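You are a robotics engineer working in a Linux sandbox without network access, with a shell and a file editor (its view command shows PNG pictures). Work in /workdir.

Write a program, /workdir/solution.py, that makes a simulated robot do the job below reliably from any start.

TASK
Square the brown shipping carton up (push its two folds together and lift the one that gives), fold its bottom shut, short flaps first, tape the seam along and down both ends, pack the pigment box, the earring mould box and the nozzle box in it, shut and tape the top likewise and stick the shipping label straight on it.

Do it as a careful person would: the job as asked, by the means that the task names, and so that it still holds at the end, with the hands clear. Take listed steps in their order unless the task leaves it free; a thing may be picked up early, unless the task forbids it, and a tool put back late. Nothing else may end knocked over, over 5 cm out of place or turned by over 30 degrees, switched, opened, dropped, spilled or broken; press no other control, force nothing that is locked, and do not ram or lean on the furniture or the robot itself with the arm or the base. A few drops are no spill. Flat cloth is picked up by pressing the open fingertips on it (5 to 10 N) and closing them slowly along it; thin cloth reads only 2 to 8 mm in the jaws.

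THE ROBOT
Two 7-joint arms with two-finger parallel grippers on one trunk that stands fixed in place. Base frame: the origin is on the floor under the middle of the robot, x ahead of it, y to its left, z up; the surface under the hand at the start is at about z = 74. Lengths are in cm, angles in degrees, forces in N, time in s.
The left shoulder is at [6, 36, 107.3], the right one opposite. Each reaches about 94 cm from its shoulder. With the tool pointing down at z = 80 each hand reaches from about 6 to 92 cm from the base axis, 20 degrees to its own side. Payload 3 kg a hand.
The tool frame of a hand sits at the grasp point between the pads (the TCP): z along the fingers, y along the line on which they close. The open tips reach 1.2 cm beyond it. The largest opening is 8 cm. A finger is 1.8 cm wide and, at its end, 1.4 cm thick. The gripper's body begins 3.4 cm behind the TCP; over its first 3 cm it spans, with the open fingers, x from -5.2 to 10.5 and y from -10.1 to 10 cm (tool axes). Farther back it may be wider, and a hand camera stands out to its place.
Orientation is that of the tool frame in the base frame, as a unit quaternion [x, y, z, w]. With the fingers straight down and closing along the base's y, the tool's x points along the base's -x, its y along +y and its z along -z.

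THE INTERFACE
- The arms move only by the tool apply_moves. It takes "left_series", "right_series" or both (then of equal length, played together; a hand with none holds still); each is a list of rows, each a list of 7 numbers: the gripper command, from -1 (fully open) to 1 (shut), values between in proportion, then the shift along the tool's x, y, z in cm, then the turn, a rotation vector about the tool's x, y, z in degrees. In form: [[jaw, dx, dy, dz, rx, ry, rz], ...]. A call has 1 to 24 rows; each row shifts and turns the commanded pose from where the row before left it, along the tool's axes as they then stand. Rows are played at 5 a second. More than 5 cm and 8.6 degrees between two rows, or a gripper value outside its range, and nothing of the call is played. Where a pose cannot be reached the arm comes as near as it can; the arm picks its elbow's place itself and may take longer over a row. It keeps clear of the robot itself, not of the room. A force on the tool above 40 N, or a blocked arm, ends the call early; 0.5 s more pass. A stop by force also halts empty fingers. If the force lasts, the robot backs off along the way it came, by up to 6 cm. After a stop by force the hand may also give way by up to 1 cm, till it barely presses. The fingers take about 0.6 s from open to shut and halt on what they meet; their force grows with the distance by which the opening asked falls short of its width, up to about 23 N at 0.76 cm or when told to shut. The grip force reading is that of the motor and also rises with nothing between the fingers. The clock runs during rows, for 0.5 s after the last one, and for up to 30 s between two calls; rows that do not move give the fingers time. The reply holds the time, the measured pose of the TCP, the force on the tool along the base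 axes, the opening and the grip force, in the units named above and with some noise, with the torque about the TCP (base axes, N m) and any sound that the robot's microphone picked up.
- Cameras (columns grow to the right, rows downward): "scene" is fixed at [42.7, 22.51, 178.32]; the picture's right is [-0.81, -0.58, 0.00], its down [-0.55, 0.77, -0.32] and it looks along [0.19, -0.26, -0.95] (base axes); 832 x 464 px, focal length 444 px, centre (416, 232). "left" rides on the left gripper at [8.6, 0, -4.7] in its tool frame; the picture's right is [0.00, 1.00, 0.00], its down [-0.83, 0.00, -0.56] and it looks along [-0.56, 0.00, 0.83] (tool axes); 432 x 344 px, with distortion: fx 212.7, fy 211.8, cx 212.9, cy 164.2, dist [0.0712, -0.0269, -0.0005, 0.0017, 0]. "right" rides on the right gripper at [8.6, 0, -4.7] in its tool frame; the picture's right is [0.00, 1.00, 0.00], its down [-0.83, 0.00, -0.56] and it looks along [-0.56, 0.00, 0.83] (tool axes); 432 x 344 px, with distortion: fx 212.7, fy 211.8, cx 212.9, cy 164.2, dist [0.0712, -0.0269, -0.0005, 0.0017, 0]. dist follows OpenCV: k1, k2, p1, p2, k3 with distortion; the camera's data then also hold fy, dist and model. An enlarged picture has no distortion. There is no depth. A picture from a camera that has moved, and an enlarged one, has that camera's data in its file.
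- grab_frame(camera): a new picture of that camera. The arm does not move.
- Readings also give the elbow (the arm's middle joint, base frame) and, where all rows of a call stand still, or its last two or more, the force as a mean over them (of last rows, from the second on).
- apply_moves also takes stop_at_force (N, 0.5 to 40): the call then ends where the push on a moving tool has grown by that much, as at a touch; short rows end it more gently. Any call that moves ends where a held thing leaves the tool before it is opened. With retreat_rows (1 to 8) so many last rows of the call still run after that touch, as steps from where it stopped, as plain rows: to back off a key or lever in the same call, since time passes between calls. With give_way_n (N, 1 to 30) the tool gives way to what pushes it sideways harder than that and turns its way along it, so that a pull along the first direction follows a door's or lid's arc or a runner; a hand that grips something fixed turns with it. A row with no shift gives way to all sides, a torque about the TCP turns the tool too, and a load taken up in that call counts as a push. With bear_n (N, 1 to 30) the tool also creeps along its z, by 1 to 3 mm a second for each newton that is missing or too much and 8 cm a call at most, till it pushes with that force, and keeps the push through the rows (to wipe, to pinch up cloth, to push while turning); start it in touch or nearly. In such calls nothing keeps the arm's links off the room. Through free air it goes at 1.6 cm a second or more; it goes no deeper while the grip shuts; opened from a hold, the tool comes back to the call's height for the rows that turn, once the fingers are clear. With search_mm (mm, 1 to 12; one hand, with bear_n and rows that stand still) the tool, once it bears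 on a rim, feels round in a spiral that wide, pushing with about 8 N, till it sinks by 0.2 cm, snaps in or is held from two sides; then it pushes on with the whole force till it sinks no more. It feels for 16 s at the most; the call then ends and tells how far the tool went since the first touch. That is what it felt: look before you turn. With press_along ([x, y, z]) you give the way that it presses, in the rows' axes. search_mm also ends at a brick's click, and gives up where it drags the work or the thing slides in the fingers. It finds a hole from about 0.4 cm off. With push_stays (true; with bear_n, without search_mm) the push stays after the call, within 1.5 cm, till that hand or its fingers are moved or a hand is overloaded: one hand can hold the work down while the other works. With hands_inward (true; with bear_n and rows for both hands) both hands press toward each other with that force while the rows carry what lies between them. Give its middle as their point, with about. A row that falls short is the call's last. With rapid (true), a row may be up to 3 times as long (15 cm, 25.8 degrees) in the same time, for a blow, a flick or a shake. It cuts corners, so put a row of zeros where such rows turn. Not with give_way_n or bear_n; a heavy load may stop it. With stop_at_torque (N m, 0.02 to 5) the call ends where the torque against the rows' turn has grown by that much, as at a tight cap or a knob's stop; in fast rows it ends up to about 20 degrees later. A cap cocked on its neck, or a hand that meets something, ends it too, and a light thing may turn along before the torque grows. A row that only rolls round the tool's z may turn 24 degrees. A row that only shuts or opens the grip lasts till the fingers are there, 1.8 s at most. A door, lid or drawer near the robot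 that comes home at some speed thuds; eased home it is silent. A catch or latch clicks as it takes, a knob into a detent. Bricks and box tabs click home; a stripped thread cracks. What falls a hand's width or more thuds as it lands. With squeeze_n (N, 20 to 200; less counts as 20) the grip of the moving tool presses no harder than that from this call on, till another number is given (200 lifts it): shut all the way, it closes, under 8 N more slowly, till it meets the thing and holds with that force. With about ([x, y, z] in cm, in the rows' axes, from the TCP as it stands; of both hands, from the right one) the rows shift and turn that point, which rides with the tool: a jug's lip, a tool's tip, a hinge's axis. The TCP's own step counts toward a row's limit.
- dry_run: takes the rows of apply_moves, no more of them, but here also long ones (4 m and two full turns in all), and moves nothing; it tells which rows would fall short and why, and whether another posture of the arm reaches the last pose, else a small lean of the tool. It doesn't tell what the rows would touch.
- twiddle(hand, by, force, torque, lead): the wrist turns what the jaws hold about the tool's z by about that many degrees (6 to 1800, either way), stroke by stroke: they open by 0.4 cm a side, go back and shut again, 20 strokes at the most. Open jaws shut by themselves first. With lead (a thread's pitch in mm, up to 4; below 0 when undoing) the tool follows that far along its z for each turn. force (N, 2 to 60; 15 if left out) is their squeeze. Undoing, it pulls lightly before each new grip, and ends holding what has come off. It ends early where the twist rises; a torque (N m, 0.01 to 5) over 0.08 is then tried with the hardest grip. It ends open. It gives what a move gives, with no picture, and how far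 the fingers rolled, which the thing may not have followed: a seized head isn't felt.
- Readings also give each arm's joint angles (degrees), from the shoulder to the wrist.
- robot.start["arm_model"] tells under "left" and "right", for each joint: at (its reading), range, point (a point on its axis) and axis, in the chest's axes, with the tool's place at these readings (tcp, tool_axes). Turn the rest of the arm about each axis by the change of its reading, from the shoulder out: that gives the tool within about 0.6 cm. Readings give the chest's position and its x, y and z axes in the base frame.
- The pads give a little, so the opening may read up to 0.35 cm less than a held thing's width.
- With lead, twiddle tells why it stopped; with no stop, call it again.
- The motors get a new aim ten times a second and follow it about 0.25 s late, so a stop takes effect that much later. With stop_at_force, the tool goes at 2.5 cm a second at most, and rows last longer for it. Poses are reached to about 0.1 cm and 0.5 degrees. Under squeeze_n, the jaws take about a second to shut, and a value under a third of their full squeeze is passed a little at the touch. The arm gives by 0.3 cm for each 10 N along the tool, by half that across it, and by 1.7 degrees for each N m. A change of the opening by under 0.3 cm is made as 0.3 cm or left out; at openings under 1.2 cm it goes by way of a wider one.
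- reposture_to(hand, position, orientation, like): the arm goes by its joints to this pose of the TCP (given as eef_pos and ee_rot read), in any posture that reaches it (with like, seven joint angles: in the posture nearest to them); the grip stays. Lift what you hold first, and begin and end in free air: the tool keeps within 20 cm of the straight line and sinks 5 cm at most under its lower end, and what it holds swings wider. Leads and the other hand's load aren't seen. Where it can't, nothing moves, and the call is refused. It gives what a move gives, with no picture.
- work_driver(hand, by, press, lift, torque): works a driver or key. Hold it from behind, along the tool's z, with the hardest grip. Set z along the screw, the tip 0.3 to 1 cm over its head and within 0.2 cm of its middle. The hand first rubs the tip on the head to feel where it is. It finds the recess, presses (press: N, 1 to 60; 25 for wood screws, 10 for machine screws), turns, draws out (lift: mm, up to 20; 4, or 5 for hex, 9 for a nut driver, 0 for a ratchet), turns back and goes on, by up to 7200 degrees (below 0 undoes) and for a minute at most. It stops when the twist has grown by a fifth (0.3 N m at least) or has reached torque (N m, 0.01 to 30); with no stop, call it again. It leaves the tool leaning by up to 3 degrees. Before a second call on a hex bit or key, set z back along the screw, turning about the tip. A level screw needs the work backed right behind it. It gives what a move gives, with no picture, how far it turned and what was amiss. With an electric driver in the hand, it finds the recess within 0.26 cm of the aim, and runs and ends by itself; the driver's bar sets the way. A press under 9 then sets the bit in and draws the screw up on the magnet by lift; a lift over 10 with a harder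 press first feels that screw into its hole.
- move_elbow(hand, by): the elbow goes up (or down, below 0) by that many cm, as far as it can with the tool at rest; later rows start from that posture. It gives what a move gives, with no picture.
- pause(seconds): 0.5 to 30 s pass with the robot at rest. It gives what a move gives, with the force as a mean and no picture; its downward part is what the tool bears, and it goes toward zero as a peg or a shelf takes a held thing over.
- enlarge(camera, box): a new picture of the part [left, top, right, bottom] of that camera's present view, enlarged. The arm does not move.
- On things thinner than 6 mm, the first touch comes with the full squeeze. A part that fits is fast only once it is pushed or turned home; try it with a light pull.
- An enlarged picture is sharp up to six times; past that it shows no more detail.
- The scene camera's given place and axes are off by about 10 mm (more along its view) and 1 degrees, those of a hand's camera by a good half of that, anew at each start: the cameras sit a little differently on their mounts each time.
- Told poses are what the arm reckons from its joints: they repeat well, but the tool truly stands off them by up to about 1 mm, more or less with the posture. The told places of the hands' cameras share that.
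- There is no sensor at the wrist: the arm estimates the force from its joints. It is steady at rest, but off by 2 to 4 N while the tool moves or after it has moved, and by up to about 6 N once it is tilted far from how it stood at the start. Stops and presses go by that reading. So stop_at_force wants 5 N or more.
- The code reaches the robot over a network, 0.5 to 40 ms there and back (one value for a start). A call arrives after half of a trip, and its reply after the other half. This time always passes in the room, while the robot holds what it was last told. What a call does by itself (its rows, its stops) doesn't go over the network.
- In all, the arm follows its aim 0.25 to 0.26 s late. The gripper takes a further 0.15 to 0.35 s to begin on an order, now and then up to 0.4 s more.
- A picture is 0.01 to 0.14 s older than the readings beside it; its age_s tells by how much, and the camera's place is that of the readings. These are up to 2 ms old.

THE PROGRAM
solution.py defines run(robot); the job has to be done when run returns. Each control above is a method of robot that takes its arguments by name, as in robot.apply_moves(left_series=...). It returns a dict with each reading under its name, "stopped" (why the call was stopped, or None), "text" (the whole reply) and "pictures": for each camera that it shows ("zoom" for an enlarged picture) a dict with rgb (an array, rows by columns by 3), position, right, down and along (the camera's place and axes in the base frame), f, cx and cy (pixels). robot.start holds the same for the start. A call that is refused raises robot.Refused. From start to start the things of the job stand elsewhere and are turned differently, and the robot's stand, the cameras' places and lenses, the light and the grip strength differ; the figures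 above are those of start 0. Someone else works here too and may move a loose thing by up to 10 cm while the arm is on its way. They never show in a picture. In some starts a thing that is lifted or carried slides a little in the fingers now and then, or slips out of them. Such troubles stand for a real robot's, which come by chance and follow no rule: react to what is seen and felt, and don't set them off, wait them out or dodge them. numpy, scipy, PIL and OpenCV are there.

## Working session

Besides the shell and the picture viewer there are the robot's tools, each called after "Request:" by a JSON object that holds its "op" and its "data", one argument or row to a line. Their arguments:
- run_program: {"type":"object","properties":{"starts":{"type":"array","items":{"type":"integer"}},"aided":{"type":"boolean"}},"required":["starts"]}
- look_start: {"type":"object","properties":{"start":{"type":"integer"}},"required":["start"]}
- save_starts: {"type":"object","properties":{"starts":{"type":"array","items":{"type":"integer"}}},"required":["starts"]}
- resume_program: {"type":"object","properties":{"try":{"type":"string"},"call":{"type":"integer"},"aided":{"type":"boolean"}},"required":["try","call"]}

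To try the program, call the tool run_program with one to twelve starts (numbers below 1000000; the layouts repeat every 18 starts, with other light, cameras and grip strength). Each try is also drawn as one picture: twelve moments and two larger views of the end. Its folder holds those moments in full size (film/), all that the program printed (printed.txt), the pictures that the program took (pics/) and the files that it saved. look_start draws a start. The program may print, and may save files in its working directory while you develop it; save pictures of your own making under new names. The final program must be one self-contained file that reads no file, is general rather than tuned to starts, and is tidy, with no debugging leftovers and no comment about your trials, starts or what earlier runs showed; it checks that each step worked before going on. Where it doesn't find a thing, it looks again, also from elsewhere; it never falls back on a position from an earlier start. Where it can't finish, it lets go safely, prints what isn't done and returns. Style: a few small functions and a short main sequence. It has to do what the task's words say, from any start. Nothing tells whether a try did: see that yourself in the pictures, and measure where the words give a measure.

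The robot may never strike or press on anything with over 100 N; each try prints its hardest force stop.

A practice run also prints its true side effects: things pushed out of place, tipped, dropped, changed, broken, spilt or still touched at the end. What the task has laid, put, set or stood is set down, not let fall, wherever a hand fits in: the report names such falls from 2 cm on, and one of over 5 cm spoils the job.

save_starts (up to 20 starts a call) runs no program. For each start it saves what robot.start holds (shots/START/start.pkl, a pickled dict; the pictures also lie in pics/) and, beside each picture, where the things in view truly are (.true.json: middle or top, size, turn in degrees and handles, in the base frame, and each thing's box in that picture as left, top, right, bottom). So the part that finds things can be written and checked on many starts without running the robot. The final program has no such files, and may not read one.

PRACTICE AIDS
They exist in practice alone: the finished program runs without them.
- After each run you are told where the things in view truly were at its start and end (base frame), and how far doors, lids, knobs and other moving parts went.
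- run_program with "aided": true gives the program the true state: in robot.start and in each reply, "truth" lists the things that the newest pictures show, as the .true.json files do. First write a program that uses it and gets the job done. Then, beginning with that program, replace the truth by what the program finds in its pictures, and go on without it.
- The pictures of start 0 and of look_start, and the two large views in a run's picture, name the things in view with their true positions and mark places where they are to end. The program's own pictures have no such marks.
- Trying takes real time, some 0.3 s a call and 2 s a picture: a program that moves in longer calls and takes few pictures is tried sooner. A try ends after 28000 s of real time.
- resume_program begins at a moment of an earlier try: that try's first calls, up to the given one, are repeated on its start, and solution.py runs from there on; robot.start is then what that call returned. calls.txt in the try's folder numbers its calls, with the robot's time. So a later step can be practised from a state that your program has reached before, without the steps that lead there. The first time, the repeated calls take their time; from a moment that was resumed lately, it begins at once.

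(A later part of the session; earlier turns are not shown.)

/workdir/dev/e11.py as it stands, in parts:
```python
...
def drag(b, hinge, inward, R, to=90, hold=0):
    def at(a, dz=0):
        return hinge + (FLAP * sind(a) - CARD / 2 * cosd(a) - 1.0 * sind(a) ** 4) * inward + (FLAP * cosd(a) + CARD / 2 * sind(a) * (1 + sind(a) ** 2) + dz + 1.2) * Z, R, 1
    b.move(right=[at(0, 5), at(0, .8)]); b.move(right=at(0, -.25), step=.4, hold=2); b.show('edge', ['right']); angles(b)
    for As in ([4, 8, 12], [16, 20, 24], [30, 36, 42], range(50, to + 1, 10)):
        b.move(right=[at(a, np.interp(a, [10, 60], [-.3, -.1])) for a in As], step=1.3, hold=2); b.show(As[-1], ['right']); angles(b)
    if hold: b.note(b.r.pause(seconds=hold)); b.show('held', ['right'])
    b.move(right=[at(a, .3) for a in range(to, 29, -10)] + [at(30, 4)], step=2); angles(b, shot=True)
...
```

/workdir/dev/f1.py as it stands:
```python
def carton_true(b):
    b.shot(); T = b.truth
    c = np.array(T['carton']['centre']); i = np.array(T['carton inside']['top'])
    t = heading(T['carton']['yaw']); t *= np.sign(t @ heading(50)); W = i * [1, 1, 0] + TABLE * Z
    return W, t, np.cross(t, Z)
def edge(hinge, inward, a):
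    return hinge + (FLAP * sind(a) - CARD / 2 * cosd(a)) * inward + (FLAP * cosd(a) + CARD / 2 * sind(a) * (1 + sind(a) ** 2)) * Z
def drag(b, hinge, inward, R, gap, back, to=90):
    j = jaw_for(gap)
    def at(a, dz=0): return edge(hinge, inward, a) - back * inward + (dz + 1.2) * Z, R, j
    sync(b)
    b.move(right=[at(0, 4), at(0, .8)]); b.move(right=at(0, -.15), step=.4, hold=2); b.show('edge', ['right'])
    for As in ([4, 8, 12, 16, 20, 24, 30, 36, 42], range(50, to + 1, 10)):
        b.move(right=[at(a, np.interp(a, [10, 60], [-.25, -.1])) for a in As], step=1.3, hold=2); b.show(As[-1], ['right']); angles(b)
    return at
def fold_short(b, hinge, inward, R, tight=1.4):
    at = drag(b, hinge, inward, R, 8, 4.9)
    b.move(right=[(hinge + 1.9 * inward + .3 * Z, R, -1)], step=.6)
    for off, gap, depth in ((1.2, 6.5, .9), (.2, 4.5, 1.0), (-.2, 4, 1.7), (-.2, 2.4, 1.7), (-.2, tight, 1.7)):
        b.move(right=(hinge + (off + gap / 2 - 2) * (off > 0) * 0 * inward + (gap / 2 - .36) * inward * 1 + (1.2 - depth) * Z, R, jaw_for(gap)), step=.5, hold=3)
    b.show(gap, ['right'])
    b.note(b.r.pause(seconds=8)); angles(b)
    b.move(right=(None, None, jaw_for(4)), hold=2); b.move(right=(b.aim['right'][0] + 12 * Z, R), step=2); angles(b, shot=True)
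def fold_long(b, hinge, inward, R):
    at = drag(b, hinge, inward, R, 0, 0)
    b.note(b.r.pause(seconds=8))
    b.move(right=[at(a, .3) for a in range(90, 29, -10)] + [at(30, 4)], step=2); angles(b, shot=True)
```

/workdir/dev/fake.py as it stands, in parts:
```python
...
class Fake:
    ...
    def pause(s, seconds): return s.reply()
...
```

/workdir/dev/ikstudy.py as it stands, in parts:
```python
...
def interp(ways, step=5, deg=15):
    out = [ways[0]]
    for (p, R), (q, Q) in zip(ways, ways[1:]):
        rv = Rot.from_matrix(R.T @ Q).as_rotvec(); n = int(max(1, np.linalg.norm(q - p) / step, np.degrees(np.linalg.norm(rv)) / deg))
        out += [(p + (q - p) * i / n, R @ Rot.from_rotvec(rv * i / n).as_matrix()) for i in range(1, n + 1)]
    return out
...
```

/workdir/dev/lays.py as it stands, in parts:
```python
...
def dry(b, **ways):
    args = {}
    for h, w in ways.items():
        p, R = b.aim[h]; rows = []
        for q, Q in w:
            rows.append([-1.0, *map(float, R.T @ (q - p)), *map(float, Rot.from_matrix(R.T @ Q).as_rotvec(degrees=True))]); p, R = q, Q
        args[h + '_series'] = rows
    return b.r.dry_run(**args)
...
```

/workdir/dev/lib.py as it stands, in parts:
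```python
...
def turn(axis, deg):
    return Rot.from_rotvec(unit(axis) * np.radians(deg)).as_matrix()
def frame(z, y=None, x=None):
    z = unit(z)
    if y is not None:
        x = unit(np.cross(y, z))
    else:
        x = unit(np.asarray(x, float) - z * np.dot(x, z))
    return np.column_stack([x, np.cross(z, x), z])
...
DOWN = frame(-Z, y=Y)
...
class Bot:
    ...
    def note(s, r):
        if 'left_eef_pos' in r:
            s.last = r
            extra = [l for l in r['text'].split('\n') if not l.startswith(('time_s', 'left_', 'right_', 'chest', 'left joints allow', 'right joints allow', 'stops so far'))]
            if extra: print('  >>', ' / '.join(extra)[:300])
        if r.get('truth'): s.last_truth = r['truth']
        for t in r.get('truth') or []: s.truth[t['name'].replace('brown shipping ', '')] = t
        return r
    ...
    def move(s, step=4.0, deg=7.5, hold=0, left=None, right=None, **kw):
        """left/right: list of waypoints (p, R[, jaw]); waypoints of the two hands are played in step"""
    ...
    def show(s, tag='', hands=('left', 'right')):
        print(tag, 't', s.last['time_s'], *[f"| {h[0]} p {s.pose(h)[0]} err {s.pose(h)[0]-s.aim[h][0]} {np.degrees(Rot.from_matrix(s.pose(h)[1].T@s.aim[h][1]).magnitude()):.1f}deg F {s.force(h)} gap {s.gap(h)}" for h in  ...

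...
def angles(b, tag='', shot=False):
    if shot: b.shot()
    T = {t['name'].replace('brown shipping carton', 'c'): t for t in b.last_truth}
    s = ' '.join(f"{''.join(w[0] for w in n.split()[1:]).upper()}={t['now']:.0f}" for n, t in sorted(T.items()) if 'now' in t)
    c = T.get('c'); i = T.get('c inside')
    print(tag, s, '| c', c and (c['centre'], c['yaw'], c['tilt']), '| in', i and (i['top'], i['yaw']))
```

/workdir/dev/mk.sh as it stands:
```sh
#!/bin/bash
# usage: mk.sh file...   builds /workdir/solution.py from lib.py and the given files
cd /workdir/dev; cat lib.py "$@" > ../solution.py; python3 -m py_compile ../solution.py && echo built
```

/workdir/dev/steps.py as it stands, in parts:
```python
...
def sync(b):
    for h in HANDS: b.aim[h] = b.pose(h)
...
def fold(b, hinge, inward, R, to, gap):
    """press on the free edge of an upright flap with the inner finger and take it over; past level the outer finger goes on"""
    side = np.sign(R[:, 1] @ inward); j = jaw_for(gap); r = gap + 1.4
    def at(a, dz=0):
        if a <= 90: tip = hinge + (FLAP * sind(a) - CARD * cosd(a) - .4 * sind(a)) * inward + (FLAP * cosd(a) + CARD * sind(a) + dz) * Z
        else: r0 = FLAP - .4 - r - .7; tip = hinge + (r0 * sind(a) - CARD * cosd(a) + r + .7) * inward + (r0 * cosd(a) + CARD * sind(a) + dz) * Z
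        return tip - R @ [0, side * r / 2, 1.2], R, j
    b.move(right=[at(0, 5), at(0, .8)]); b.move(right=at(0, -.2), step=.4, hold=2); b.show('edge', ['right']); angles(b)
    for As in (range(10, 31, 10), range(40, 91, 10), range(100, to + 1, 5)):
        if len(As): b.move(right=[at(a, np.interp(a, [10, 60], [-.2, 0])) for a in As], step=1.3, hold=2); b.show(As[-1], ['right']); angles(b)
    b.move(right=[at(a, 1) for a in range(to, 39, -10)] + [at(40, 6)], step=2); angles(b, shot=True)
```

```bash
cd /workdir; cat runs/033_start0/printed.txt | cut -c1-170 | head -28
```

```text
  >> taken
edge t 75.0 | r p [70.15  2.07 99.16] err [-0.12  0.05  0.01] 0.2deg F [-0.5  0.4  2.1] gap 7.99
 BBF=0 BTF=0 BW=91 FBF=0 FTF=0 LBF=-0 LTF=0 LW=89 RBF=-0 RW=89 | c ([56.0, -5.7, 86.1], -130.0, 90) | in ([61.5, -10.3, 90.6], -130.0)
12 t 76.6 | r p [69.21  0.95 99.06] err [-0.13  0.04  0.12] 0.3deg F [1.8 2.7 3. ] gap 7.97
 BBF=0 BTF=0 BW=91 FBF=0 FTF=0 LBF=8 LTF=0 LW=89 RBF=-0 RW=89 | c ([55.7, -6.0, 86.1], -130.0, 90) | in ([61.2, -10.7, 90.6], -130.0)
24 t 78.1 | r p [68.31 -0.08 98.87] err [-0.12  0.09  0.3 ] 0.3deg F [1.3 3.6 3.4] gap 7.96
 BBF=0 BTF=0 BW=92 FBF=0 FTF=0 LBF=14 LTF=0 LW=88 RBF=-0 RW=88 | c ([55.4, -6.5, 86.1], -130.0, 90) | in ([60.9, -11.1, 90.6], -130.0)
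42 t 79.6 | r p [67.05 -1.61 97.98] err [-0.18 -0.01  0.46] 0.7deg F [-1.3  1.   9.3] gap 7.99
 BBF=0 BTF=1 BW=92 FBF=0 FTF=-1 LBF=31 LTF=0 LW=88 RBF=-0 RW=88 | c ([55.5, -6.6, 86.1], -130.0, 90) | in ([61.0, -11.2, 90.6], -130.0)
90 t 81.5 | r p [65.51 -3.48 92.67] err [-0.15 -0.    0.11] 0.3deg F [-0.2  1.3  2.2] gap 7.99
 BBF=0 BTF=1 BW=92 FBF=0 FTF=-0 LBF=86 LTF=-0 LW=88 RBF=-0 RW=88 | c ([56.3, -5.8, 86.1], -130.0, 90) | in ([61.8, -10.5, 90.6], -130.0)
6.5 t 84.0 | r p [65.01 -4.09 91.52] err [-0.14 -0.01  0.12] 0.4deg F [-0.5  1.9  2.6] gap 6.52
 BBF=0 BTF=1 BW=92 FBF=0 FTF=0 LBF=97 LTF=-0 LW=88 RBF=-0 RW=88 | c ([56.3, -5.8, 86.1], -130.0, 90) | in ([61.8, -10.5, 90.6], -130.0)
4.5 t 85.7 | r p [65.67 -3.37 91.44] err [-0.12 -0.05  0.14] 0.5deg F [-2.1 -1.2  1.9] gap 4.57
 BBF=0 BTF=1 BW=91 FBF=0 FTF=0 LBF=101 LTF=-0 LW=89 RBF=-0 RW=89 | c ([56.3, -6.1, 86.3], -129.0, 90) | in ([61.9, -10.6, 90.8], -129.0)
4 t 87.2 | r p [65.81 -3.19 90.71] err [-0.14 -0.07  0.11] 0.3deg F [-1.   0.3  3.8] gap 4.0
 BBF=0 BTF=1 BW=91 FBF=0 FTF=0 LBF=113 LTF=-0 LW=89 RBF=-0 RW=89 | c ([56.2, -6.2, 86.2], -129.0, 90) | in ([61.8, -10.7, 90.7], -129.0)
3 t 88.6 | r p [66.17 -2.77 90.74] err [-0.11 -0.03  0.14] 0.3deg F [-0.9  0.1  2. ] gap 3.11
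 BBF=0 BTF=1 BW=91 FBF=0 FTF=0 LBF=117 LTF=-0 LW=89 RBF=-0 RW=89 | c ([56.5, -6.2, 86.2], -128.0, 90) | in ([62.1, -10.6, 90.6], -128.0)
2.2 t 89.9 | r p [66.4  -2.44 90.73] err [-0.13 -0.    0.13] 0.6deg F [-1.4 -0.1  2.5] gap 2.41
 BBF=0 BTF=1 BW=92 FBF=0 FTF=0 LBF=124 LTF=-0 LW=88 RBF=-0 RW=88 | c ([56.5, -6.1, 86.2], -128.0, 90) | in ([62.1, -10.6, 90.7], -128.0)
 BBF=0 BTF=1 BW=92 FBF=0 FTF=0 LBF=124 LTF=-0 LW=88 RBF=-0 RW=88 | c ([56.5, -6.1, 86.2], -128.0, 90) | in ([62.1, -10.6, 90.7], -128.0)
 BBF=0 BTF=1 BW=92 FBF=0 FTF=0 LBF=74 LTF=-0 LW=88 RBF=-0 RW=88 | c ([56.6, -6.0, 86.1], -128.0, 90) | in ([62.2, -10.5, 90.6], -128.0)
edge t 105.3 | r p [ 52.05 -21.76  99.18] err [ 0.08 -0.12  0.03] 0.6deg F [0.6 1.3 0.8] gap 7.99
 BBF=0 BTF=1 BW=92 FBF=0 FTF=0 LBF=74 LW=88 RBF=-0 RTF=0 RW=88 | c ([56.6, -6.0, 86.1], -128.0, 90) | in ([62.2, -10.5, 90.6], -128.0)
12 t 106.9 | r p [ 52.91 -20.59  99.09] err [ 0.04 -0.1   0.15] 0.7deg F [-2.3 -0.6  1.1] gap 7.99
 BBF=0 BTF=1 BW=92 FBF=0 FTF=0 LBF=74 LW=88 RBF=5 RTF=0 RW=88 | c ([57.0, -5.4, 86.1], -128.0, 90) | in ([62.6, -9.9, 90.6], -128.0)
24 t 108.4 | r p [ 53.78 -19.45  98.85] err [ 0.05 -0.06  0.28] 0.8deg F [-1.8 -0.3  6. ] gap 7.96
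```

```bash
cd /workdir
python - <<'EOF'
import re
s=open('/workdir/dev/f1.py').read()
s=s.replace("tight=2.2","tight=1.4").replace("(-.2, 3, 1.7), (-.2, tight, 1.7)","(-.2, 2.4, 1.7), (-.2, tight, 1.7)")
s=s.replace("""    for As in ([4, 8, 12], [16, 20, 24], [30, 36, 42], range(50, to + 1, 10)):
        b.move(right=[at(a, np.interp(a, [10, 60], [-.25, -.1])) for a in As], step=1.3, hold=2); b.show(As[-1], ['right']); angles(b)""",
"""    for As in ([4, 8, 12, 16, 20, 24, 30, 36, 42], range(50, to + 1, 10)):
        b.move(right=[at(a, np.interp(a, [10, 60], [-.25, -.1])) for a in As], step=1.3, hold=2); b.show(As[-1], ['right']); angles(b)""")
s=s.replace("b.show('edge', ['right']); angles(b)","b.show('edge', ['right'])").replace("step=.5, hold=3); b.show(gap, ['right']); angles(b)","step=.5, hold=3)\n    b.show(gap, ['right'])")
open('/workdir/dev/f1.py','w').write(s)
EOF
cat > dev/e12.py <<'EOF'
def run(robot):
    b = Bot(robot); T = b.truth
    for sg in (1, -1):
        W, t, s = carton_true(b); rim = W + 17.1 * Z; R = frame(-Z, x=-s)
        fold_short(b, rim + sg * 10 * t - 1.2 * s, -sg * t, R)
    for sg in (-1, 1):
        W, t, s = carton_true(b); rim = W + 17.45 * Z; R = frame(-Z, x=-s)
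        fold_long(b, rim + sg * 7.18 * s, -sg * s, R)
EOF
cd dev; ./mk.sh steps.py f1.py e12.py
```

```text
built
```

Request:
{"op": "resume_program", "data": {
  "try": "029_start0",
  "call": 35,
  "aided": true
}}

```text
start 0: the program ran to its end; ended at 166 s after 46 calls; force stops 2, the hardest at 51 N; side effects: none; picture: runs/034_start0/film.png
truly, at the start (base frame, cm): brown shipping carton middle [59.3, -1.7, 74.2], turned -77.0 degrees; pigment box middle [82.2, -18.5, 75.7], turned 136.0 degrees; brown shipping carton inside top [55.0, -2.7, 81.3], turned -77.0 degrees; earring mould box middle [79.6, -34.5, 75.5], turned -104.0 degrees; nozzle box middle [77.2, 0.9, 75.4], turned -175.0 degrees; shipping label middle [67.2, 40.7, 81.5], turned -118.0 degrees; brown shipping carton back bottom flap middle [54.0, -17.3, 75.1], turned to 0.0 degrees (shut 90.0, open 0.0); brown shipping carton back wall middle [62.4, -15.4, 75.1], turned to 178.0 degrees (shut 90.0, open 0.0); brown shipping carton back top flap middle [70.8, -13.5, 75.1], turned to 0.0 degrees (shut 90.0, open 0.0); red tape gun middle [63.8, 21.2, 76.9], turned 4.0 degrees; brown shipping carton front bottom flap middle [50.9, -3.6, 74.2], turned to 0.0 degrees (shut 90.0, open 0.0); brown shipping carton left bottom flap middle [50.6, -0.6, 74.8], turned to 0.0 degrees (shut 90.0, open 0.0); brown shipping carton left wall middle [58.7, 1.2, 74.8], turned to 2.0 degrees (shut 90.0, open 0.0); brown shipping carton left top flap middle [66.7, 3.0, 74.8], turned to 0.0 degrees (shut 90.0, open 0.0); brown shipping carton front top flap middle [67.8, 0.2, 74.2], turned to 0.0 degrees (shut 90.0, open 0.0); label feeder middle [70.3, 39.0, 77.7], turned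 -118.0 degrees
truly, at the end (base frame, cm): brown shipping carton middle [62.8, -10.5, 86.1], turned -126.0 degrees; brown shipping carton inside top [68.6, -14.7, 90.6], turned -126.0 degrees; nozzle box middle [77.2, 0.9, 75.4], turned -175.0 degrees; shipping label middle [67.2, 40.7, 81.5], turned -118.0 degrees; brown shipping carton back bottom flap middle [74.4, -19.0, 94.8], turned to 0.2 degrees (shut 90.0, open 0.0); brown shipping carton front bottom flap middle [63.2, -10.8, 94.7], turned to 7.6 degrees (shut 90.0, open 0.0); brown shipping carton left bottom flap middle [72.4, -9.3, 91.4], turned to 81.0 degrees (shut 90.0, open 0.0); brown shipping carton right bottom flap middle [64.7, -20.2, 91.4], turned to 80.9 degrees (shut 90.0, open 0.0); brown shipping carton back wall middle [74.4, -19.0, 86.1], turned to 90.9 degrees (shut 90.0, open 0.0); brown shipping carton left wall middle [74.5, -6.5, 86.1], turned to 89.1 degrees (shut 90.0, open 0.0); brown shipping carton right wall middle [62.7, -23.0, 86.1], turned to 89.1 degrees (shut 90.0, open 0.0); brown shipping carton back top flap middle [74.0, -18.8, 77.5], turned to 6.4 degrees (shut 90.0, open 0.0); brown shipping carton front top flap middle [62.5, -10.3, 77.5], turned to -6.2 degrees (shut 90.0, open 0.0); brown shipping carton left top flap middle [74.5, -6.5, 77.9], turned to 0.7 degrees (shut 90.0, open 0.0); leaflet middle [106.7, -6.0, 87.3], turned -77.0 degrees; red tape gun middle [64.1, 21.7, 76.9], turned 12.0 degrees
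truly, parts that move: brown shipping carton back bottom flap turns from 90 (shut) to 0 (open) degrees: 0 at the start, 0 to 0.2 on the way, 0.2 at the end; brown shipping carton back wall turns from 90 (shut) to 0 (open) degrees: 178 at the start, 90.2 to 178 on the way, 90.9 at the end; brown shipping carton back top flap turns from 90 (shut) to 0 (open) degrees: 0 at the start, 0 to 6.4 on the way, 6.4 at the end; brown shipping carton front bottom flap turns from 90 (shut) to 0 (open) degrees: 0 at the start, 0 to 21.3 on the way, 7.6 at the end; brown shipping carton left bottom flap turns from 90 (shut) to 0 (open) degrees: 0 at the start, 0 to 135 on the way, 81 at the end; brown shipping carton left wall turns from 90 (shut) to 0 (open) degrees: 2 at the start, 2 to 89.8 on the way, 89.1 at the end; brown shipping carton left top flap turns from 90 (shut) to 0 (open) degrees: 0 at the start, 0 to 0.7 on the way, 0.7 at the end; brown shipping carton front top flap turns from 90 (shut) to 0 (open) degrees: 0 at the start, -9.6 to 1.4 on the way, -6.2 at the end
[0.22 0.04 0.44] 1.2deg F [2.  2.1 9.4] gap 7.99
 BBF=0 BW=93 FBF=0 FTF=1 LBF=81 LTF=-0 LW=87 RBF=33 RTF=0 RW=87 | c ([57.0, -5.2, 86.1], -129.0, 90) | in ([62.6, -9.7, 90.6], -129.0)
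90 t 110.3 | r p [ 56.24 -15.77  92.61] err [0.04 0.01 0.05] 0.4deg F [0.9 0.4 4.1] gap 7.99
 BBF=0 BW=93 FBF=0 FTF=1 LBF=81 LTF=-0 LW=87 RBF=87 RTF=0 RW=87 | c ([56.2, -5.8, 86.1], -129.0, 90) | in ([61.8, -10.3, 90.6], -129.0)
1.4 t 118.8 | r p [ 55.2  -17.05  90.81] err [0.11 0.1  0.21] 0.6deg F [1.6 2.9 5.6] gap 1.67
 BBF=0 BW=92 FBF=2 FTF=1 LBF=81 LTF=-0 LW=88 RBF=135 RTF=0 RW=88 | c ([56.0, -5.4, 86.4], -127.0, 90) | in ([61.7, -9.8, 90.8], -127.0)
 BBF=0 BTF=1 BW=92 FBF=2 FTF=1 LBF=81 LW=88 RBF=81 RTF=0 RW=88 | c ([55.8, -5.7, 86.1], -127.0, 90) | in ([61.6, -10.0, 90.6], -127.0)
edge t 133.9 | r p [55.71 -5.6  99.54] err [-0.01 -0.03  0.04] 0.3deg F [-0.5  0.   2.8] gap 0.0
42 t 136.6 | r p [59.57 -8.38 99.  ] err [0.07 0.04 1.13] 0.6deg F [-6.7 -2.  21.4] gap 0.0
 BBF=0 BW=90 FBF=21 FTF=-10 LBF=82 LTF=-0 LW=90 RBF=81 RTF=0 RW=90 | c ([57.8, -7.0, 86.1], -127.0, 90) | in ([63.5, -11.3, 90.5], -127.0)
  >> stopped in row 4 (right hand): the force on the tool passed its limit at 51 N (the readings are from after the stop); the commanded pose is now the measured one
90 t 137.8 | r p [61.   -9.21 99.17] err [0. 0. 0.] 0.0deg F [ 1.2  3.6 10.3] gap 0.0
 BBF=0 BW=90 FBF=18 FTF=-5 LBF=81 LTF=1 LW=90 RBF=81 RTF=-0 RW=90 | c ([59.5, -8.0, 86.1], -127.0, 90) | in ([65.2, -12.3, 90.6], -127.0)
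  >> stopped in row 3 (right hand): the force on the tool passed its limit at 49 N (the readings are from after the stop); the commanded pose is now the measured one
 BBF=0 BW=91 FBF=14 FTF=-6 LBF=81 LTF=1 LW=89 RBF=81 RTF=-0 RW=89 | c ([60.3, -8.5, 86.1], -126.0, 90) | in ([66.1, -12.7, 90.5], -126.0)
edge t 150.4 | r p [ 71.99 -17.09  99.09] err [-0.06 -0.06 -0.41] 0.3deg F [2.6 1.4 1.4] gap 0.0
42 t 153.1 | r p [ 68.12 -14.4   97.44] err [-0.11 -0.15 -0.43] 0.2deg F [1.1 0.7 0.7] gap 0.0
 BBF=0 BW=91 FBF=8 FTF=-6 LBF=81 LTF=1 LW=89 RBF=81 RTF=-0 RW=89 | c ([62.8, -10.5, 86.1], -126.0, 90) | in ([68.6, -14.7, 90.6], -126.0)
90 t 155.0 | r p [ 66.15 -12.92  92.53] err [-0.1  -0.11 -0.38] 0.3deg F [0.7 1.  0.9] gap 0.0
 BBF=0 BW=91 FBF=8 FTF=-6 LBF=81 LTF=1 LW=89 RBF=81 RTF=-0 RW=89 | c ([62.8, -10.5, 86.1], -126.0, 90) | in ([68.6, -14.7, 90.6], -126.0)
 BBF=0 BTF=6 BW=91 FBF=8 FTF=-6 LBF=81 LTF=1 LW=89 RBF=81 RW=89 | c ([62.8, -10.5, 86.1], -126.0, 90) | in ([68.6, -14.7, 90.6], -126.0)
```

```bash
cd /workdir; d=$(ls -d runs/* | tail -1); echo $d; cat $d/printed.txt | cut -c1-170 | head -18; tail -1 $d/calls.txt
```

```text
runs/034_start0
  >> taken
edge t 75.0 | r p [70.12  2.06 99.13] err [-0.15  0.04 -0.02] 0.6deg F [-0.4  0.6  2. ] gap 7.99
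42 t 77.8 | r p [67.11 -1.63 97.93] err [-0.12 -0.03  0.41] 1.0deg F [-1.6  2.   8.5] gap 7.99
 BBF=0 BTF=1 BW=91 FBF=0 FTF=-0 LBF=32 LTF=0 LW=88 RBF=-0 RW=88 | c ([55.6, -6.4, 86.1], -130.0, 90) | in ([61.1, -11.0, 90.6], -130.0)
90 t 79.7 | r p [65.54 -3.54 92.71] err [-0.12 -0.06  0.15] 0.6deg F [0.5 0.7 3.1] gap 7.99
 BBF=0 BTF=1 BW=92 FBF=0 FTF=-0 LBF=86 LTF=-0 LW=88 RBF=-0 RW=88 | c ([56.3, -5.7, 86.1], -130.0, 90) | in ([61.8, -10.3, 90.6], -130.0)
1.4 t 88.2 | r p [66.7  -2.12 90.78] err [-0.09  0.01  0.18] 0.3deg F [1.  0.5 3.5] gap 1.67
 BBF=0 BTF=1 BW=91 FBF=0 FTF=0 LBF=135 LTF=-0 LW=89 RBF=-0 RW=89 | c ([56.4, -6.0, 86.1], -129.0, 90) | in ([62.1, -10.5, 90.6], -129.0)
 BBF=0 BW=91 FBF=0 FTF=0 LBF=81 LTF=-0 LW=89 RBF=-0 RTF=0 RW=89 | c ([56.5, -5.9, 86.1], -129.0, 90) | in ([62.1, -10.4, 90.6], -129.0)
edge t 105.6 | r p [ 51.74 -21.44  99.16] err [ 0.06 -0.08  0.01] 0.3deg F [0.2 0.8 0.5] gap 7.99
42 t 108.4 | r p [ 54.87 -17.65  97.96] err [0.22 0.04 0.44] 1.2deg F [2.  2.1 9.4] gap 7.99
 BBF=0 BW=93 FBF=0 FTF=1 LBF=81 LTF=-0 LW=87 RBF=33 RTF=0 RW=87 | c ([57.0, -5.2, 86.1], -129.0, 90) | in ([62.6, -9.7, 90.6], -129.0)
90 t 110.3 | r p [ 56.24 -15.77  92.61] err [0.04 0.01 0.05] 0.4deg F [0.9 0.4 4.1] gap 7.99
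 BBF=0 BW=93 FBF=0 FTF=1 LBF=81 LTF=-0 LW=87 RBF=87 RTF=0 RW=87 | c ([56.2, -5.8, 86.1], -129.0, 90) | in ([61.8, -10.3, 90.6], -129.0)
1.4 t 118.8 | r p [ 55.2  -17.05  90.81] err [0.11 0.1  0.21] 0.6deg F [1.6 2.9 5.6] gap 1.67
 BBF=0 BW=92 FBF=2 FTF=1 LBF=81 LTF=-0 LW=88 RBF=135 RTF=0 RW=88 | c ([56.0, -5.4, 86.4], -127.0, 90) | in ([61.7, -9.8, 90.8], -127.0)
 BBF=0 BTF=1 BW=92 FBF=2 FTF=1 LBF=81 LW=88 RBF=81 RTF=0 RW=88 | c ([55.8, -5.7, 86.1], -127.0, 90) | in ([61.6, -10.0, 90.6], -127.0)
edge t 133.9 | r p [55.71 -5.6  99.54] err [-0.01 -0.03  0.04] 0.3deg F [-0.5  0.   2.8] gap 0.0
81 165.9 s grab_frame
```

```bash
cd /workdir
grep -n grab runs/034_start0/calls.txt | tail -7
cat >> dev/f1.py <<'EOF'
def hold_and_fold(b, W, t, s, top):
    """right holds the short flaps down while left takes the -s long flap over"""
    sync(b); rim = W + top * Z
    RR = turn(t, 10) @ frame(-Z, x=s); RL = turn(t, -14) @ frame(-Z, x=-s)
    def right(h): return rim + 4 * s + h * Z - 1.2 * RR[:, 2], RR, -1
    def left(a, dz=0): return edge(rim + .36 * Z - 7.18 * s, s, a) - 4 * t + dz * Z - RL @ [.4, 0, 1.2], RL, -1
    b.move(right=[right(12), right(2)], left=[(left(0, 8)[0] - 6 * s, RL, -1), left(0, 1)]); b.move(right=right(-.4), step=.8, hold=2); b.show('held'); angles(b)
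    b.move(left=left(0, -.15), step=.4, hold=2); b.show('edge')
    for As in ([4, 8, 12, 16, 20, 24], [30, 36, 42]):
        b.move(left=[left(a, np.interp(a, [10, 60], [-.25, -.1])) for a in As], step=1.3, hold=2); b.show(As[-1]); angles(b, shot=True)
    b.move(right=[right(10), (right(14)[0] + 10 * s, RR)]); b.show('away'); angles(b)
    b.move(left=[left(a, -.1) for a in range(50, 91, 10)], step=1.3, hold=2); b.show(90); angles(b)
    b.note(b.r.pause(seconds=8))
    b.move(left=[left(a, .3) for a in range(90, 29, -10)] + [left(30, 4), (left(30, 14)[0] - 14 * s, RL)], step=2); angles(b, shot=True)
EOF
cat > dev/e12.py <<'EOF'
def run(robot):
    b = Bot(robot); T = b.truth
    W, t, s = carton_true(b)
    hold_and_fold(b, W, t, s, 17.1)
    W, t, s = carton_true(b); rim = W + 17.45 * Z; R = frame(-Z, x=s)
    fold_long(b, rim + 7.18 * s, -s, R)
EOF
cd dev; ./mk.sh steps.py f1.py e12.py
```

```text
50:50 100.4 s grab_frame
51:51 100.4 s grab_frame
65:65 131.0 s grab_frame
66:66 131.0 s grab_frame
73:73 147.3 s grab_frame
74:74 147.3 s grab_frame
81:81 165.9 s grab_frame
built
```

```bash
cd /workdir/dev; sed -i 's/return rim + 4 \* s + h/return rim + 3.2 * s + h/' f1.py; ./mk.sh steps.py f1.py e12.py
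```

```text
built
```

Request:
{"op": "resume_program", "data": {
  "try": "034_start0",
  "call": 65,
  "aided": true
}}

```text
start 0: the program ran to its end; ended at 177 s after 22 calls; force stops 2, the hardest at 52 N; side effects: po carton back bottom is still touched; picture: runs/035_start0/film.png
truly, at the start (base frame, cm): brown shipping carton middle [59.3, -1.7, 74.2], turned -77.0 degrees; pigment box middle [82.2, -18.5, 75.7], turned 136.0 degrees; brown shipping carton inside top [55.0, -2.7, 81.3], turned -77.0 degrees; earring mould box middle [79.6, -34.5, 75.5], turned -104.0 degrees; nozzle box middle [77.2, 0.9, 75.4], turned -175.0 degrees; shipping label middle [67.2, 40.7, 81.5], turned -118.0 degrees; brown shipping carton back bottom flap middle [54.0, -17.3, 75.1], turned to 0.0 degrees (shut 90.0, open 0.0); brown shipping carton back wall middle [62.4, -15.4, 75.1], turned to 178.0 degrees (shut 90.0, open 0.0); brown shipping carton back top flap middle [70.8, -13.5, 75.1], turned to 0.0 degrees (shut 90.0, open 0.0); red tape gun middle [63.8, 21.2, 76.9], turned 4.0 degrees; brown shipping carton front bottom flap middle [50.9, -3.6, 74.2], turned to 0.0 degrees (shut 90.0, open 0.0); brown shipping carton left bottom flap middle [50.6, -0.6, 74.8], turned to 0.0 degrees (shut 90.0, open 0.0); brown shipping carton left wall middle [58.7, 1.2, 74.8], turned to 2.0 degrees (shut 90.0, open 0.0); brown shipping carton left top flap middle [66.7, 3.0, 74.8], turned to 0.0 degrees (shut 90.0, open 0.0); brown shipping carton front top flap middle [67.8, 0.2, 74.2], turned to 0.0 degrees (shut 90.0, open 0.0); label feeder middle [70.3, 39.0, 77.7], turned -118.0 degrees
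truly, at the end (base frame, cm): brown shipping carton middle [52.7, -3.4, 86.1], turned -127.0 degrees; pigment box middle [82.2, -18.5, 75.7], turned 136.0 degrees; brown shipping carton inside top [58.3, -7.7, 90.6], turned -127.0 degrees; nozzle box middle [77.2, 0.9, 75.4], turned -175.0 degrees; shipping label middle [67.2, 40.7, 81.5], turned -118.0 degrees; brown shipping carton back bottom flap middle [63.4, -11.5, 94.7], turned to 14.1 degrees (shut 90.0, open 0.0); brown shipping carton left bottom flap middle [62.4, -2.4, 91.3], turned to 81.0 degrees (shut 90.0, open 0.0); brown shipping carton right bottom flap middle [54.3, -13.0, 91.4], turned to 80.9 degrees (shut 90.0, open 0.0); brown shipping carton back wall middle [64.1, -12.1, 86.1], turned to 89.7 degrees (shut 90.0, open 0.0); brown shipping carton front bottom flap middle [52.7, -3.4, 94.7], turned to 0.4 degrees (shut 90.0, open 0.0); brown shipping carton left wall middle [64.6, 0.4, 86.1], turned to 90.3 degrees (shut 90.0, open 0.0); brown shipping carton back top flap middle [64.4, -12.3, 77.5], turned to -4.8 degrees (shut 90.0, open 0.0); brown shipping carton left top flap middle [64.6, 0.3, 77.9], turned to -0.0 degrees (shut 90.0, open 0.0); brown shipping carton front top flap middle [53.1, -3.7, 77.5], turned to 8.2 degrees (shut 90.0, open 0.0); red tape gun middle [64.1, 21.7, 76.9], turned 12.0 degrees
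truly, parts that move: brown shipping carton back bottom flap turns from 90 (shut) to 0 (open) degrees: 0 at the start, 0 to 21 on the way, 14.1 at the end; brown shipping carton back wall turns from 90 (shut) to 0 (open) degrees: 178 at the start, 89.7 to 178 on the way, 89.7 at the end; brown shipping carton back top flap turns from 90 (shut) to 0 (open) degrees: 0 at the start, -8.5 to 1.3 on the way, -4.8 at the end; brown shipping carton front bottom flap turns from 90 (shut) to 0 (open) degrees: 0 at the start, 0 to 1.5 on the way, 0.4 at the end; brown shipping carton left bottom flap turns from 90 (shut) to 0 (open) degrees: 0 at the start, 0 to 135 on the way, 81 at the end; brown shipping carton left wall turns from 90 (shut) to 0 (open) degrees: 2 at the start, 2 to 90.3 on the way, 90.3 at the end; brown shipping carton left top flap turns from 90 (shut) to 0 (open) degrees: 0 at the start, 0 to 0 on the way, -0 at the end; brown shipping carton front top flap turns from 90 (shut) to 0 (open) degrees: 0 at the start, -0.4 to 8.2 on the way, 8.2 at the end
 2.1 -1. ] gap 7.99 | r p [ 64.33 -12.05  95.2 ] err [0.01 0.   3.32] 0.3deg F [0.8 0.1 0.9] gap 7.99
 BBF=0 BTF=1 BW=92 FBF=2 LBF=81 LTF=-0 LW=88 RBF=81 RTF=0 RW=88 | c ([55.8, -5.7, 86.1], -127.0, 90) | in ([61.6, -10.0, 90.6], -127.0)
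  >> left hand out of reach, approached as far as the arm can: row 1 (row 1: the arm would meet the other arm; short by 0.7 cm and 0.0 degrees)
42 t 144.4 | l p [ 52.32  -7.95 103.3 ] err [-4.85  3.72  5.36] 0.1deg F [ 0.8  2.  -1. ] gap 7.99 | r p [ 64.33 -12.05  95.2 ] err [0.01 0.   3.32] 0.3deg F [0.8 0.1 1. ] gap 7.99
 BBF=0 BTF=1 BW=92 FBF=2 LBF=81 LTF=-0 LW=88 RBF=81 RTF=0 RW=88 | c ([55.8, -5.7, 86.1], -127.0, 90) | in ([61.6, -10.0, 90.6], -127.0)
away t 146.1 | l p [ 52.3   -7.96 103.3 ] err [-4.87  3.71  5.36] 0.1deg F [-0.3  1.4 -0.1] gap 7.99 | r p [ 72.33 -18.07 109.62] err [ 0.02 -0.    3.34] 0.3deg F [-0.6  1.4 -0.6] gap 7.99
 BBF=0 BW=92 FBF=2 FTF=1 LBF=81 LTF=-0 LW=88 RBF=81 RTF=0 RW=88 | c ([55.8, -5.7, 86.1], -127.0, 90) | in ([61.6, -10.0, 90.6], -127.0)
90 t 148.0 | l p [54.24 -9.38 98.32] err [-4.89  3.77  5.34] 0.1deg F [-0.6 -0.7  0.1] gap 7.99 | r p [ 72.34 -18.04 109.6 ] err [0.03 0.03 3.32] 0.3deg F [-0.7  0.  -0.9] gap 7.99
 BBF=0 BTF=1 BW=92 FBF=0 FTF=1 LBF=81 LW=88 RBF=81 RTF=0 RW=88 | c ([55.8, -5.7, 86.1], -127.0, 90) | in ([61.5, -10.0, 90.6], -127.0)
 BBF=0 BTF=1 BW=92 FBF=0 LBF=81 LTF=-0 LW=88 RBF=81 RTF=0 RW=88 | c ([55.8, -5.7, 86.1], -127.0, 90) | in ([61.5, -10.0, 90.6], -127.0)
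edge t 163.7 | r p [ 67.37 -14.35  99.54] err [-0.01  0.08  0.04] 0.2deg F [0.3 2.2 1.4] gap 0.0
42 t 166.4 | r p [ 63.83 -11.56  99.02] err [0.23 0.02 1.15] 0.4deg F [-0.5 -2.6 21.7] gap 0.0
 BBF=21 BTF=-8 BW=90 FBF=0 LBF=81 LTF=-0 LW=90 RBF=82 RTF=0 RW=90 | c ([54.2, -4.6, 86.1], -127.0, 90) | in ([59.9, -8.9, 90.5], -127.0)
  >> stopped in row 3 (right hand): the force on the tool passed its limit at 52 N (the readings are from after the stop); the commanded pose is now the measured one
90 t 167.5 | r p [ 63.1  -10.78  99.27] err [0. 0. 0.] 0.0deg F [-0.5  0.6 11.1] gap 0.2
 BBF=16 BTF=-5 BW=90 FBF=0 LBF=81 LTF=-0 LW=90 RBF=81 RTF=0 RW=90 | c ([52.9, -3.6, 86.1], -128.0, 90) | in ([58.6, -7.9, 90.6], -128.0)
  >> stopped in row 3 (right hand): the force on the tool passed its limit at 48 N (the readings are from after the stop); the commanded pose is now the measured one
 BBF=14 BTF=-5 BW=90 FBF=0 LBF=81 LTF=-0 LW=90 RBF=81 RTF=0 RW=90 | c ([52.7, -3.4, 86.1], -127.0, 90) | in ([58.3, -7.7, 90.6], -127.0)
```

```bash
cd /workdir; d=$(ls -d runs/* | tail -1); echo $d; cat $d/printed.txt | cut -c1-230 | head -14; tail -1 $d/calls.txt
```

```text
runs/035_start0
  >> taken
  >> left hand out of reach, approached as far as the arm can: row 3 (row 3: the arm would meet the other arm; short by 2.2 cm and 0.0 degrees)
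held t 140.6 | l p [ 50.72  -6.76 104.75] err [-2.67  2.06  4.03] 0.1deg F [ 0.8  1.4 -0.4] gap 7.99 | r p [ 64.34 -12.05  95.2 ] err [0.02 0.   3.32] 0.3deg F [1.  0.4 1.2] gap 7.99
 BBF=0 BTF=1 BW=92 FBF=2 LBF=81 LTF=-0 LW=88 RBF=81 RTF=0 RW=88 | c ([55.8, -5.7, 86.1], -127.0, 90) | in ([61.6, -10.0, 90.6], -127.0)
edge t 142.1 | l p [ 50.71  -6.76 103.62] err [-2.68  2.06  4.05] 0.1deg F [1.4 0.  0.2] gap 7.99 | r p [ 64.33 -12.05  95.2 ] err [0.01 0.   3.32] 0.3deg F [1.  0.3 1.2] gap 7.99
  >> left hand out of reach, approached as far as the arm can: row 5 (row 5: the arm would meet the other arm; short by 0.4 cm and 0.0 degrees)
24 t 143.6 | l p [ 52.33  -7.94 103.29] err [-3.35  2.61  4.3 ] 0.3deg F [ 0.8  2.1 -1. ] gap 7.99 | r p [ 64.33 -12.05  95.2 ] err [0.01 0.   3.32] 0.3deg F [0.8 0.1 0.9] gap 7.99
 BBF=0 BTF=1 BW=92 FBF=2 LBF=81 LTF=-0 LW=88 RBF=81 RTF=0 RW=88 | c ([55.8, -5.7, 86.1], -127.0, 90) | in ([61.6, -10.0, 90.6], -127.0)
  >> left hand out of reach, approached as far as the arm can: row 1 (row 1: the arm would meet the other arm; short by 0.7 cm and 0.0 degrees)
42 t 144.4 | l p [ 52.32  -7.95 103.3 ] err [-4.85  3.72  5.36] 0.1deg F [ 0.8  2.  -1. ] gap 7.99 | r p [ 64.33 -12.05  95.2 ] err [0.01 0.   3.32] 0.3deg F [0.8 0.1 1. ] gap 7.99
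 BBF=0 BTF=1 BW=92 FBF=2 LBF=81 LTF=-0 LW=88 RBF=81 RTF=0 RW=88 | c ([55.8, -5.7, 86.1], -127.0, 90) | in ([61.6, -10.0, 90.6], -127.0)
away t 146.1 | l p [ 52.3   -7.96 103.3 ] err [-4.87  3.71  5.36] 0.1deg F [-0.3  1.4 -0.1] gap 7.99 | r p [ 72.33 -18.07 109.62] err [ 0.02 -0.    3.34] 0.3deg F [-0.6  1.4 -0.6] gap 7.99
 BBF=0 BW=92 FBF=2 FTF=1 LBF=81 LTF=-0 LW=88 RBF=81 RTF=0 RW=88 | c ([55.8, -5.7, 86.1], -127.0, 90) | in ([61.6, -10.0, 90.6], -127.0)
90 t 148.0 | l p [54.24 -9.38 98.32] err [-4.89  3.77  5.34] 0.1deg F [-0.6 -0.7  0.1] gap 7.99 | r p [ 72.34 -18.04 109.6 ] err [0.03 0.03 3.32] 0.3deg F [-0.7  0.  -0.9] gap 7.99
87 177.0 s grab_frame
```

```bash
cd /workdir; cat > dev/e13.py <<'EOF'
import re
def run(robot):
    b = Bot(robot)
    P = np.array([55., -12, 100]); RR = frame(-Z, x=-Y)
    b.move(left=([50, 40, 110], None)); b.move(right=(P, RR)); b.move(left=([55, 30, 110], frame(-Z, x=Y))); sync(b)
    def probe(dx, dz, R, goal=-6):
        q = P + [dx, 0, dz]
        txt = dry(b, left=[(q + 30 * Y, R), (q + goal * Y, R)])['text']
        m = re.search(r'short by ([\d.]+) cm and ([\d.]+)', txt)
        if not m: return '  free' if txt.startswith('every') else txt[:80]
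        return '%5.1f%s' % (goal + float(m.group(1)), ' ' if 'other arm' in txt and 'row 1' not in txt else '?')
    print(dry(b, left=[(P + 30 * Y, b.aim['left'][1]), (P, b.aim['left'][1])])['text'])
    for name, R in [('vert', frame(-Z, x=Y)), ('lean15', turn(X, -15) @ frame(-Z, x=Y)), ('lean45', turn(X, -45) @ frame(-Z, x=Y)), ('lean80', turn(X, -80) @ frame(-Z, x=Y)), ('vert yalongY', DOWN)]:
        print(name, 'z', R[:, 2])
        for dz in (-6, 0, 6, 12, 18):
            print('  dz', dz, *[probe(dx, dz, R) for dx in (-20, -15, -10, -5, 0, 10)])
EOF
cd dev; ./mk.sh steps.py lays.py e13.py
```

```text
built
```

Request:
{"op": "run_program", "data": {
  "starts": [0],
  "aided": true
}}

```text
start 0: the program ran to its end; ended at 9 s after 154 calls; force stops 0; side effects: none; picture: runs/036_start0/film.png
truly, at the start (base frame, cm): brown shipping carton middle [59.3, -1.7, 74.2], turned -77.0 degrees; pigment box middle [82.2, -18.5, 75.7], turned 136.0 degrees; brown shipping carton inside top [55.0, -2.7, 81.3], turned -77.0 degrees; earring mould box middle [79.6, -34.5, 75.5], turned -104.0 degrees; nozzle box middle [77.2, 0.9, 75.4], turned -175.0 degrees; shipping label middle [67.2, 40.7, 81.5], turned -118.0 degrees; brown shipping carton back bottom flap middle [54.0, -17.3, 75.1], turned to 0.0 degrees (shut 90.0, open 0.0); brown shipping carton back wall middle [62.4, -15.4, 75.1], turned to 178.0 degrees (shut 90.0, open 0.0); brown shipping carton back top flap middle [70.8, -13.5, 75.1], turned to 0.0 degrees (shut 90.0, open 0.0); red tape gun middle [63.8, 21.2, 76.9], turned 4.0 degrees; brown shipping carton front bottom flap middle [50.9, -3.6, 74.2], turned to 0.0 degrees (shut 90.0, open 0.0); brown shipping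 carton left bottom flap middle [50.6, -0.6, 74.8], turned to 0.0 degrees (shut 90.0, open 0.0); brown shipping carton left wall middle [58.7, 1.2, 74.8], turned to 2.0 degrees (shut 90.0, open 0.0); brown shipping carton left top flap middle [66.7, 3.0, 74.8], turned to 0.0 degrees (shut 90.0, open 0.0); brown shipping carton front top flap middle [67.8, 0.2, 74.2], turned to 0.0 degrees (shut 90.0, open 0.0); label feeder middle [70.3, 39.0, 77.7], turned -118.0 degrees
truly, at the end (base frame, cm): brown shipping carton middle [59.3, -1.7, 74.2], turned -77.0 degrees; pigment box middle [82.2, -18.5, 75.7], turned 136.0 degrees; brown shipping carton inside top [55.0, -2.7, 81.3], turned -77.0 degrees; earring mould box middle [79.6, -34.5, 75.5], turned -104.0 degrees; nozzle box middle [77.2, 0.9, 75.4], turned -175.0 degrees; shipping label middle [67.2, 40.7, 81.5], turned -118.0 degrees; brown shipping carton back bottom flap middle [54.0, -17.3, 75.1], turned to 0.0 degrees (shut 90.0, open 0.0); brown shipping carton back wall middle [62.4, -15.4, 75.1], turned to 178.0 degrees (shut 90.0, open 0.0); brown shipping carton front bottom flap middle [50.9, -3.6, 74.2], turned to 0.0 degrees (shut 90.0, open 0.0); brown shipping carton left bottom flap middle [50.6, -0.6, 74.8], turned to 0.0 degrees (shut 90.0, open 0.0); brown shipping carton left wall middle [58.7, 1.2, 74.8], turned to 2.0 degrees (shut 90.0, open 0.0); brown shipping carton back top flap middle [70.8, -13.5, 75.1], turned to 0.0 degrees (shut 90.0, open 0.0); brown shipping carton front top flap middle [67.8, 0.2, 74.2], turned to 0.0 degrees (shut 90.0, open 0.0); brown shipping carton left top flap middle [66.7, 3.0, 74.8], turned to 0.0 degrees (shut 90.0, open 0.0); red tape gun middle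 [63.8, 21.2, 76.9], turned 4.0 degrees; label feeder middle [70.3, 39.0, 77.7], turned -118.0 degrees
truly, parts that move: brown shipping carton back bottom flap turns from 90 (shut) to 0 (open) degrees: 0 at the start, 0 to 0 on the way, 0 at the end; brown shipping carton back wall turns from 90 (shut) to 0 (open) degrees: 178 at the start, 178 to 178 on the way, 178 at the end; brown shipping carton back top flap turns from 90 (shut) to 0 (open) degrees: 0 at the start, 0 to 0 on the way, 0 at the end; brown shipping carton front bottom flap turns from 90 (shut) to 0 (open) degrees: 0 at the start, 0 to 0 on the way, 0 at the end; brown shipping carton left bottom flap turns from 90 (shut) to 0 (open) degrees: 0 at the start, 0 to 0 on the way, 0 at the end; brown shipping carton left wall turns from 90 (shut) to 0 (open) degrees: 2 at the start, 2 to 2 on the way, 2 at the end; brown shipping carton left top flap turns from 90 (shut) to 0 (open) degrees: 0 at the start, 0 to 0 on the way, 0 at the end; brown shipping carton front top flap turns from 90 (shut) to 0 (open) degrees: 0 at the start, 0 to 0 on the way, 0 at the end
left hand would fall short: row 2 (row 2: the arm would meet the other arm; short by 9.1 cm and 0.0 degrees; no clear posture reaches the last pose from here)
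vert z [-0. -0. -1.]
  dz -6   7.6   11.9   12.6   10.6    9.8    8.6 
  dz 0   8.5   12.4   13.1   10.9    9.2    8.5 
  dz 6  11.7   12.4   13.1   11.7    9.2    7.5 
  dz 12  11.6   13.5   14.0   10.9   10.0    8.5 
  dz 18  10.7   13.3   14.0   10.7   10.0    6.5 
lean15 z [ 0.   -0.26 -0.97]
  dz -6   0.6    5.4    6.0    3.7    5.1    4.1 
  dz 0   3.1    7.2    7.9    6.4    5.1    4.1 
  dz 6   8.5    9.2    9.6    8.3    6.2    4.1 
  dz 12   9.0   11.6   12.1    8.6    8.8    5.4 
  dz 18   9.6   11.4   12.1    9.6    8.8    5.4 
lean45 z [ 0.   -0.71 -0.71]
  dz -6   free   free   free  -3.3   -2.3   -3.6?
  dz 0   free  -4.6   -3.8   -4.6   -3.0   -3.6?
  dz 6   0.7    1.9    3.0    1.3    3.6   -3.3?
  dz 12   5.2    8.5    9.0    5.0    5.4    3.4 
  dz 18   8.3    9.3    8.6    9.2    6.8    3.3 
lean80 z [ 0.   -0.98 -0.17]
  dz -6   free   free   free   free   free   free
  dz 0   free   free   free   free   free   free
  dz 6   free   free   free   free   free   free
  dz 12  -1.4    4.1    4.5    0.0    1.3   -5.0 
  dz 18   8.6    9.7    8.9    9.6    5.1    1.6 
vert yalongY z [-0. -0. -1.]
  dz -6   7.6   11.9   12.7   10.2    9.8    8.6 
  dz 0   8.5   12.4   13.1   10.9    9.2    8.6 
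  dz 6   8.8   16.4   17.5   12.8   15.2    8.6 
  dz 12  13.1   18.0   19.0   14.7   15.2    6.4 
  dz 18  14.1   17.9   18.7   14.5   15.0    6.0
```

```bash
cd /workdir; d=$(ls -d runs/* | tail -1); echo $d; cat $d/printed.txt | cut -c1-330 | head -4
```

```text
runs/036_start0
left hand would fall short: row 2 (row 2: the arm would meet the other arm; short by 9.1 cm and 0.0 degrees; no clear posture reaches the last pose from here)
vert z [-0. -0. -1.]
  dz -6   7.6   11.9   12.6   10.6    9.8    8.6 
  dz 0   8.5   12.4   13.1   10.9    9.2    8.5 
```

```bash
cd /workdir
cd dev; sed -i 's/s, a) - 4 \* t + dz/s, a) + 7 * t + dz/' f1.py; ./mk.sh steps.py f1.py e12.py
```

```text
built
```

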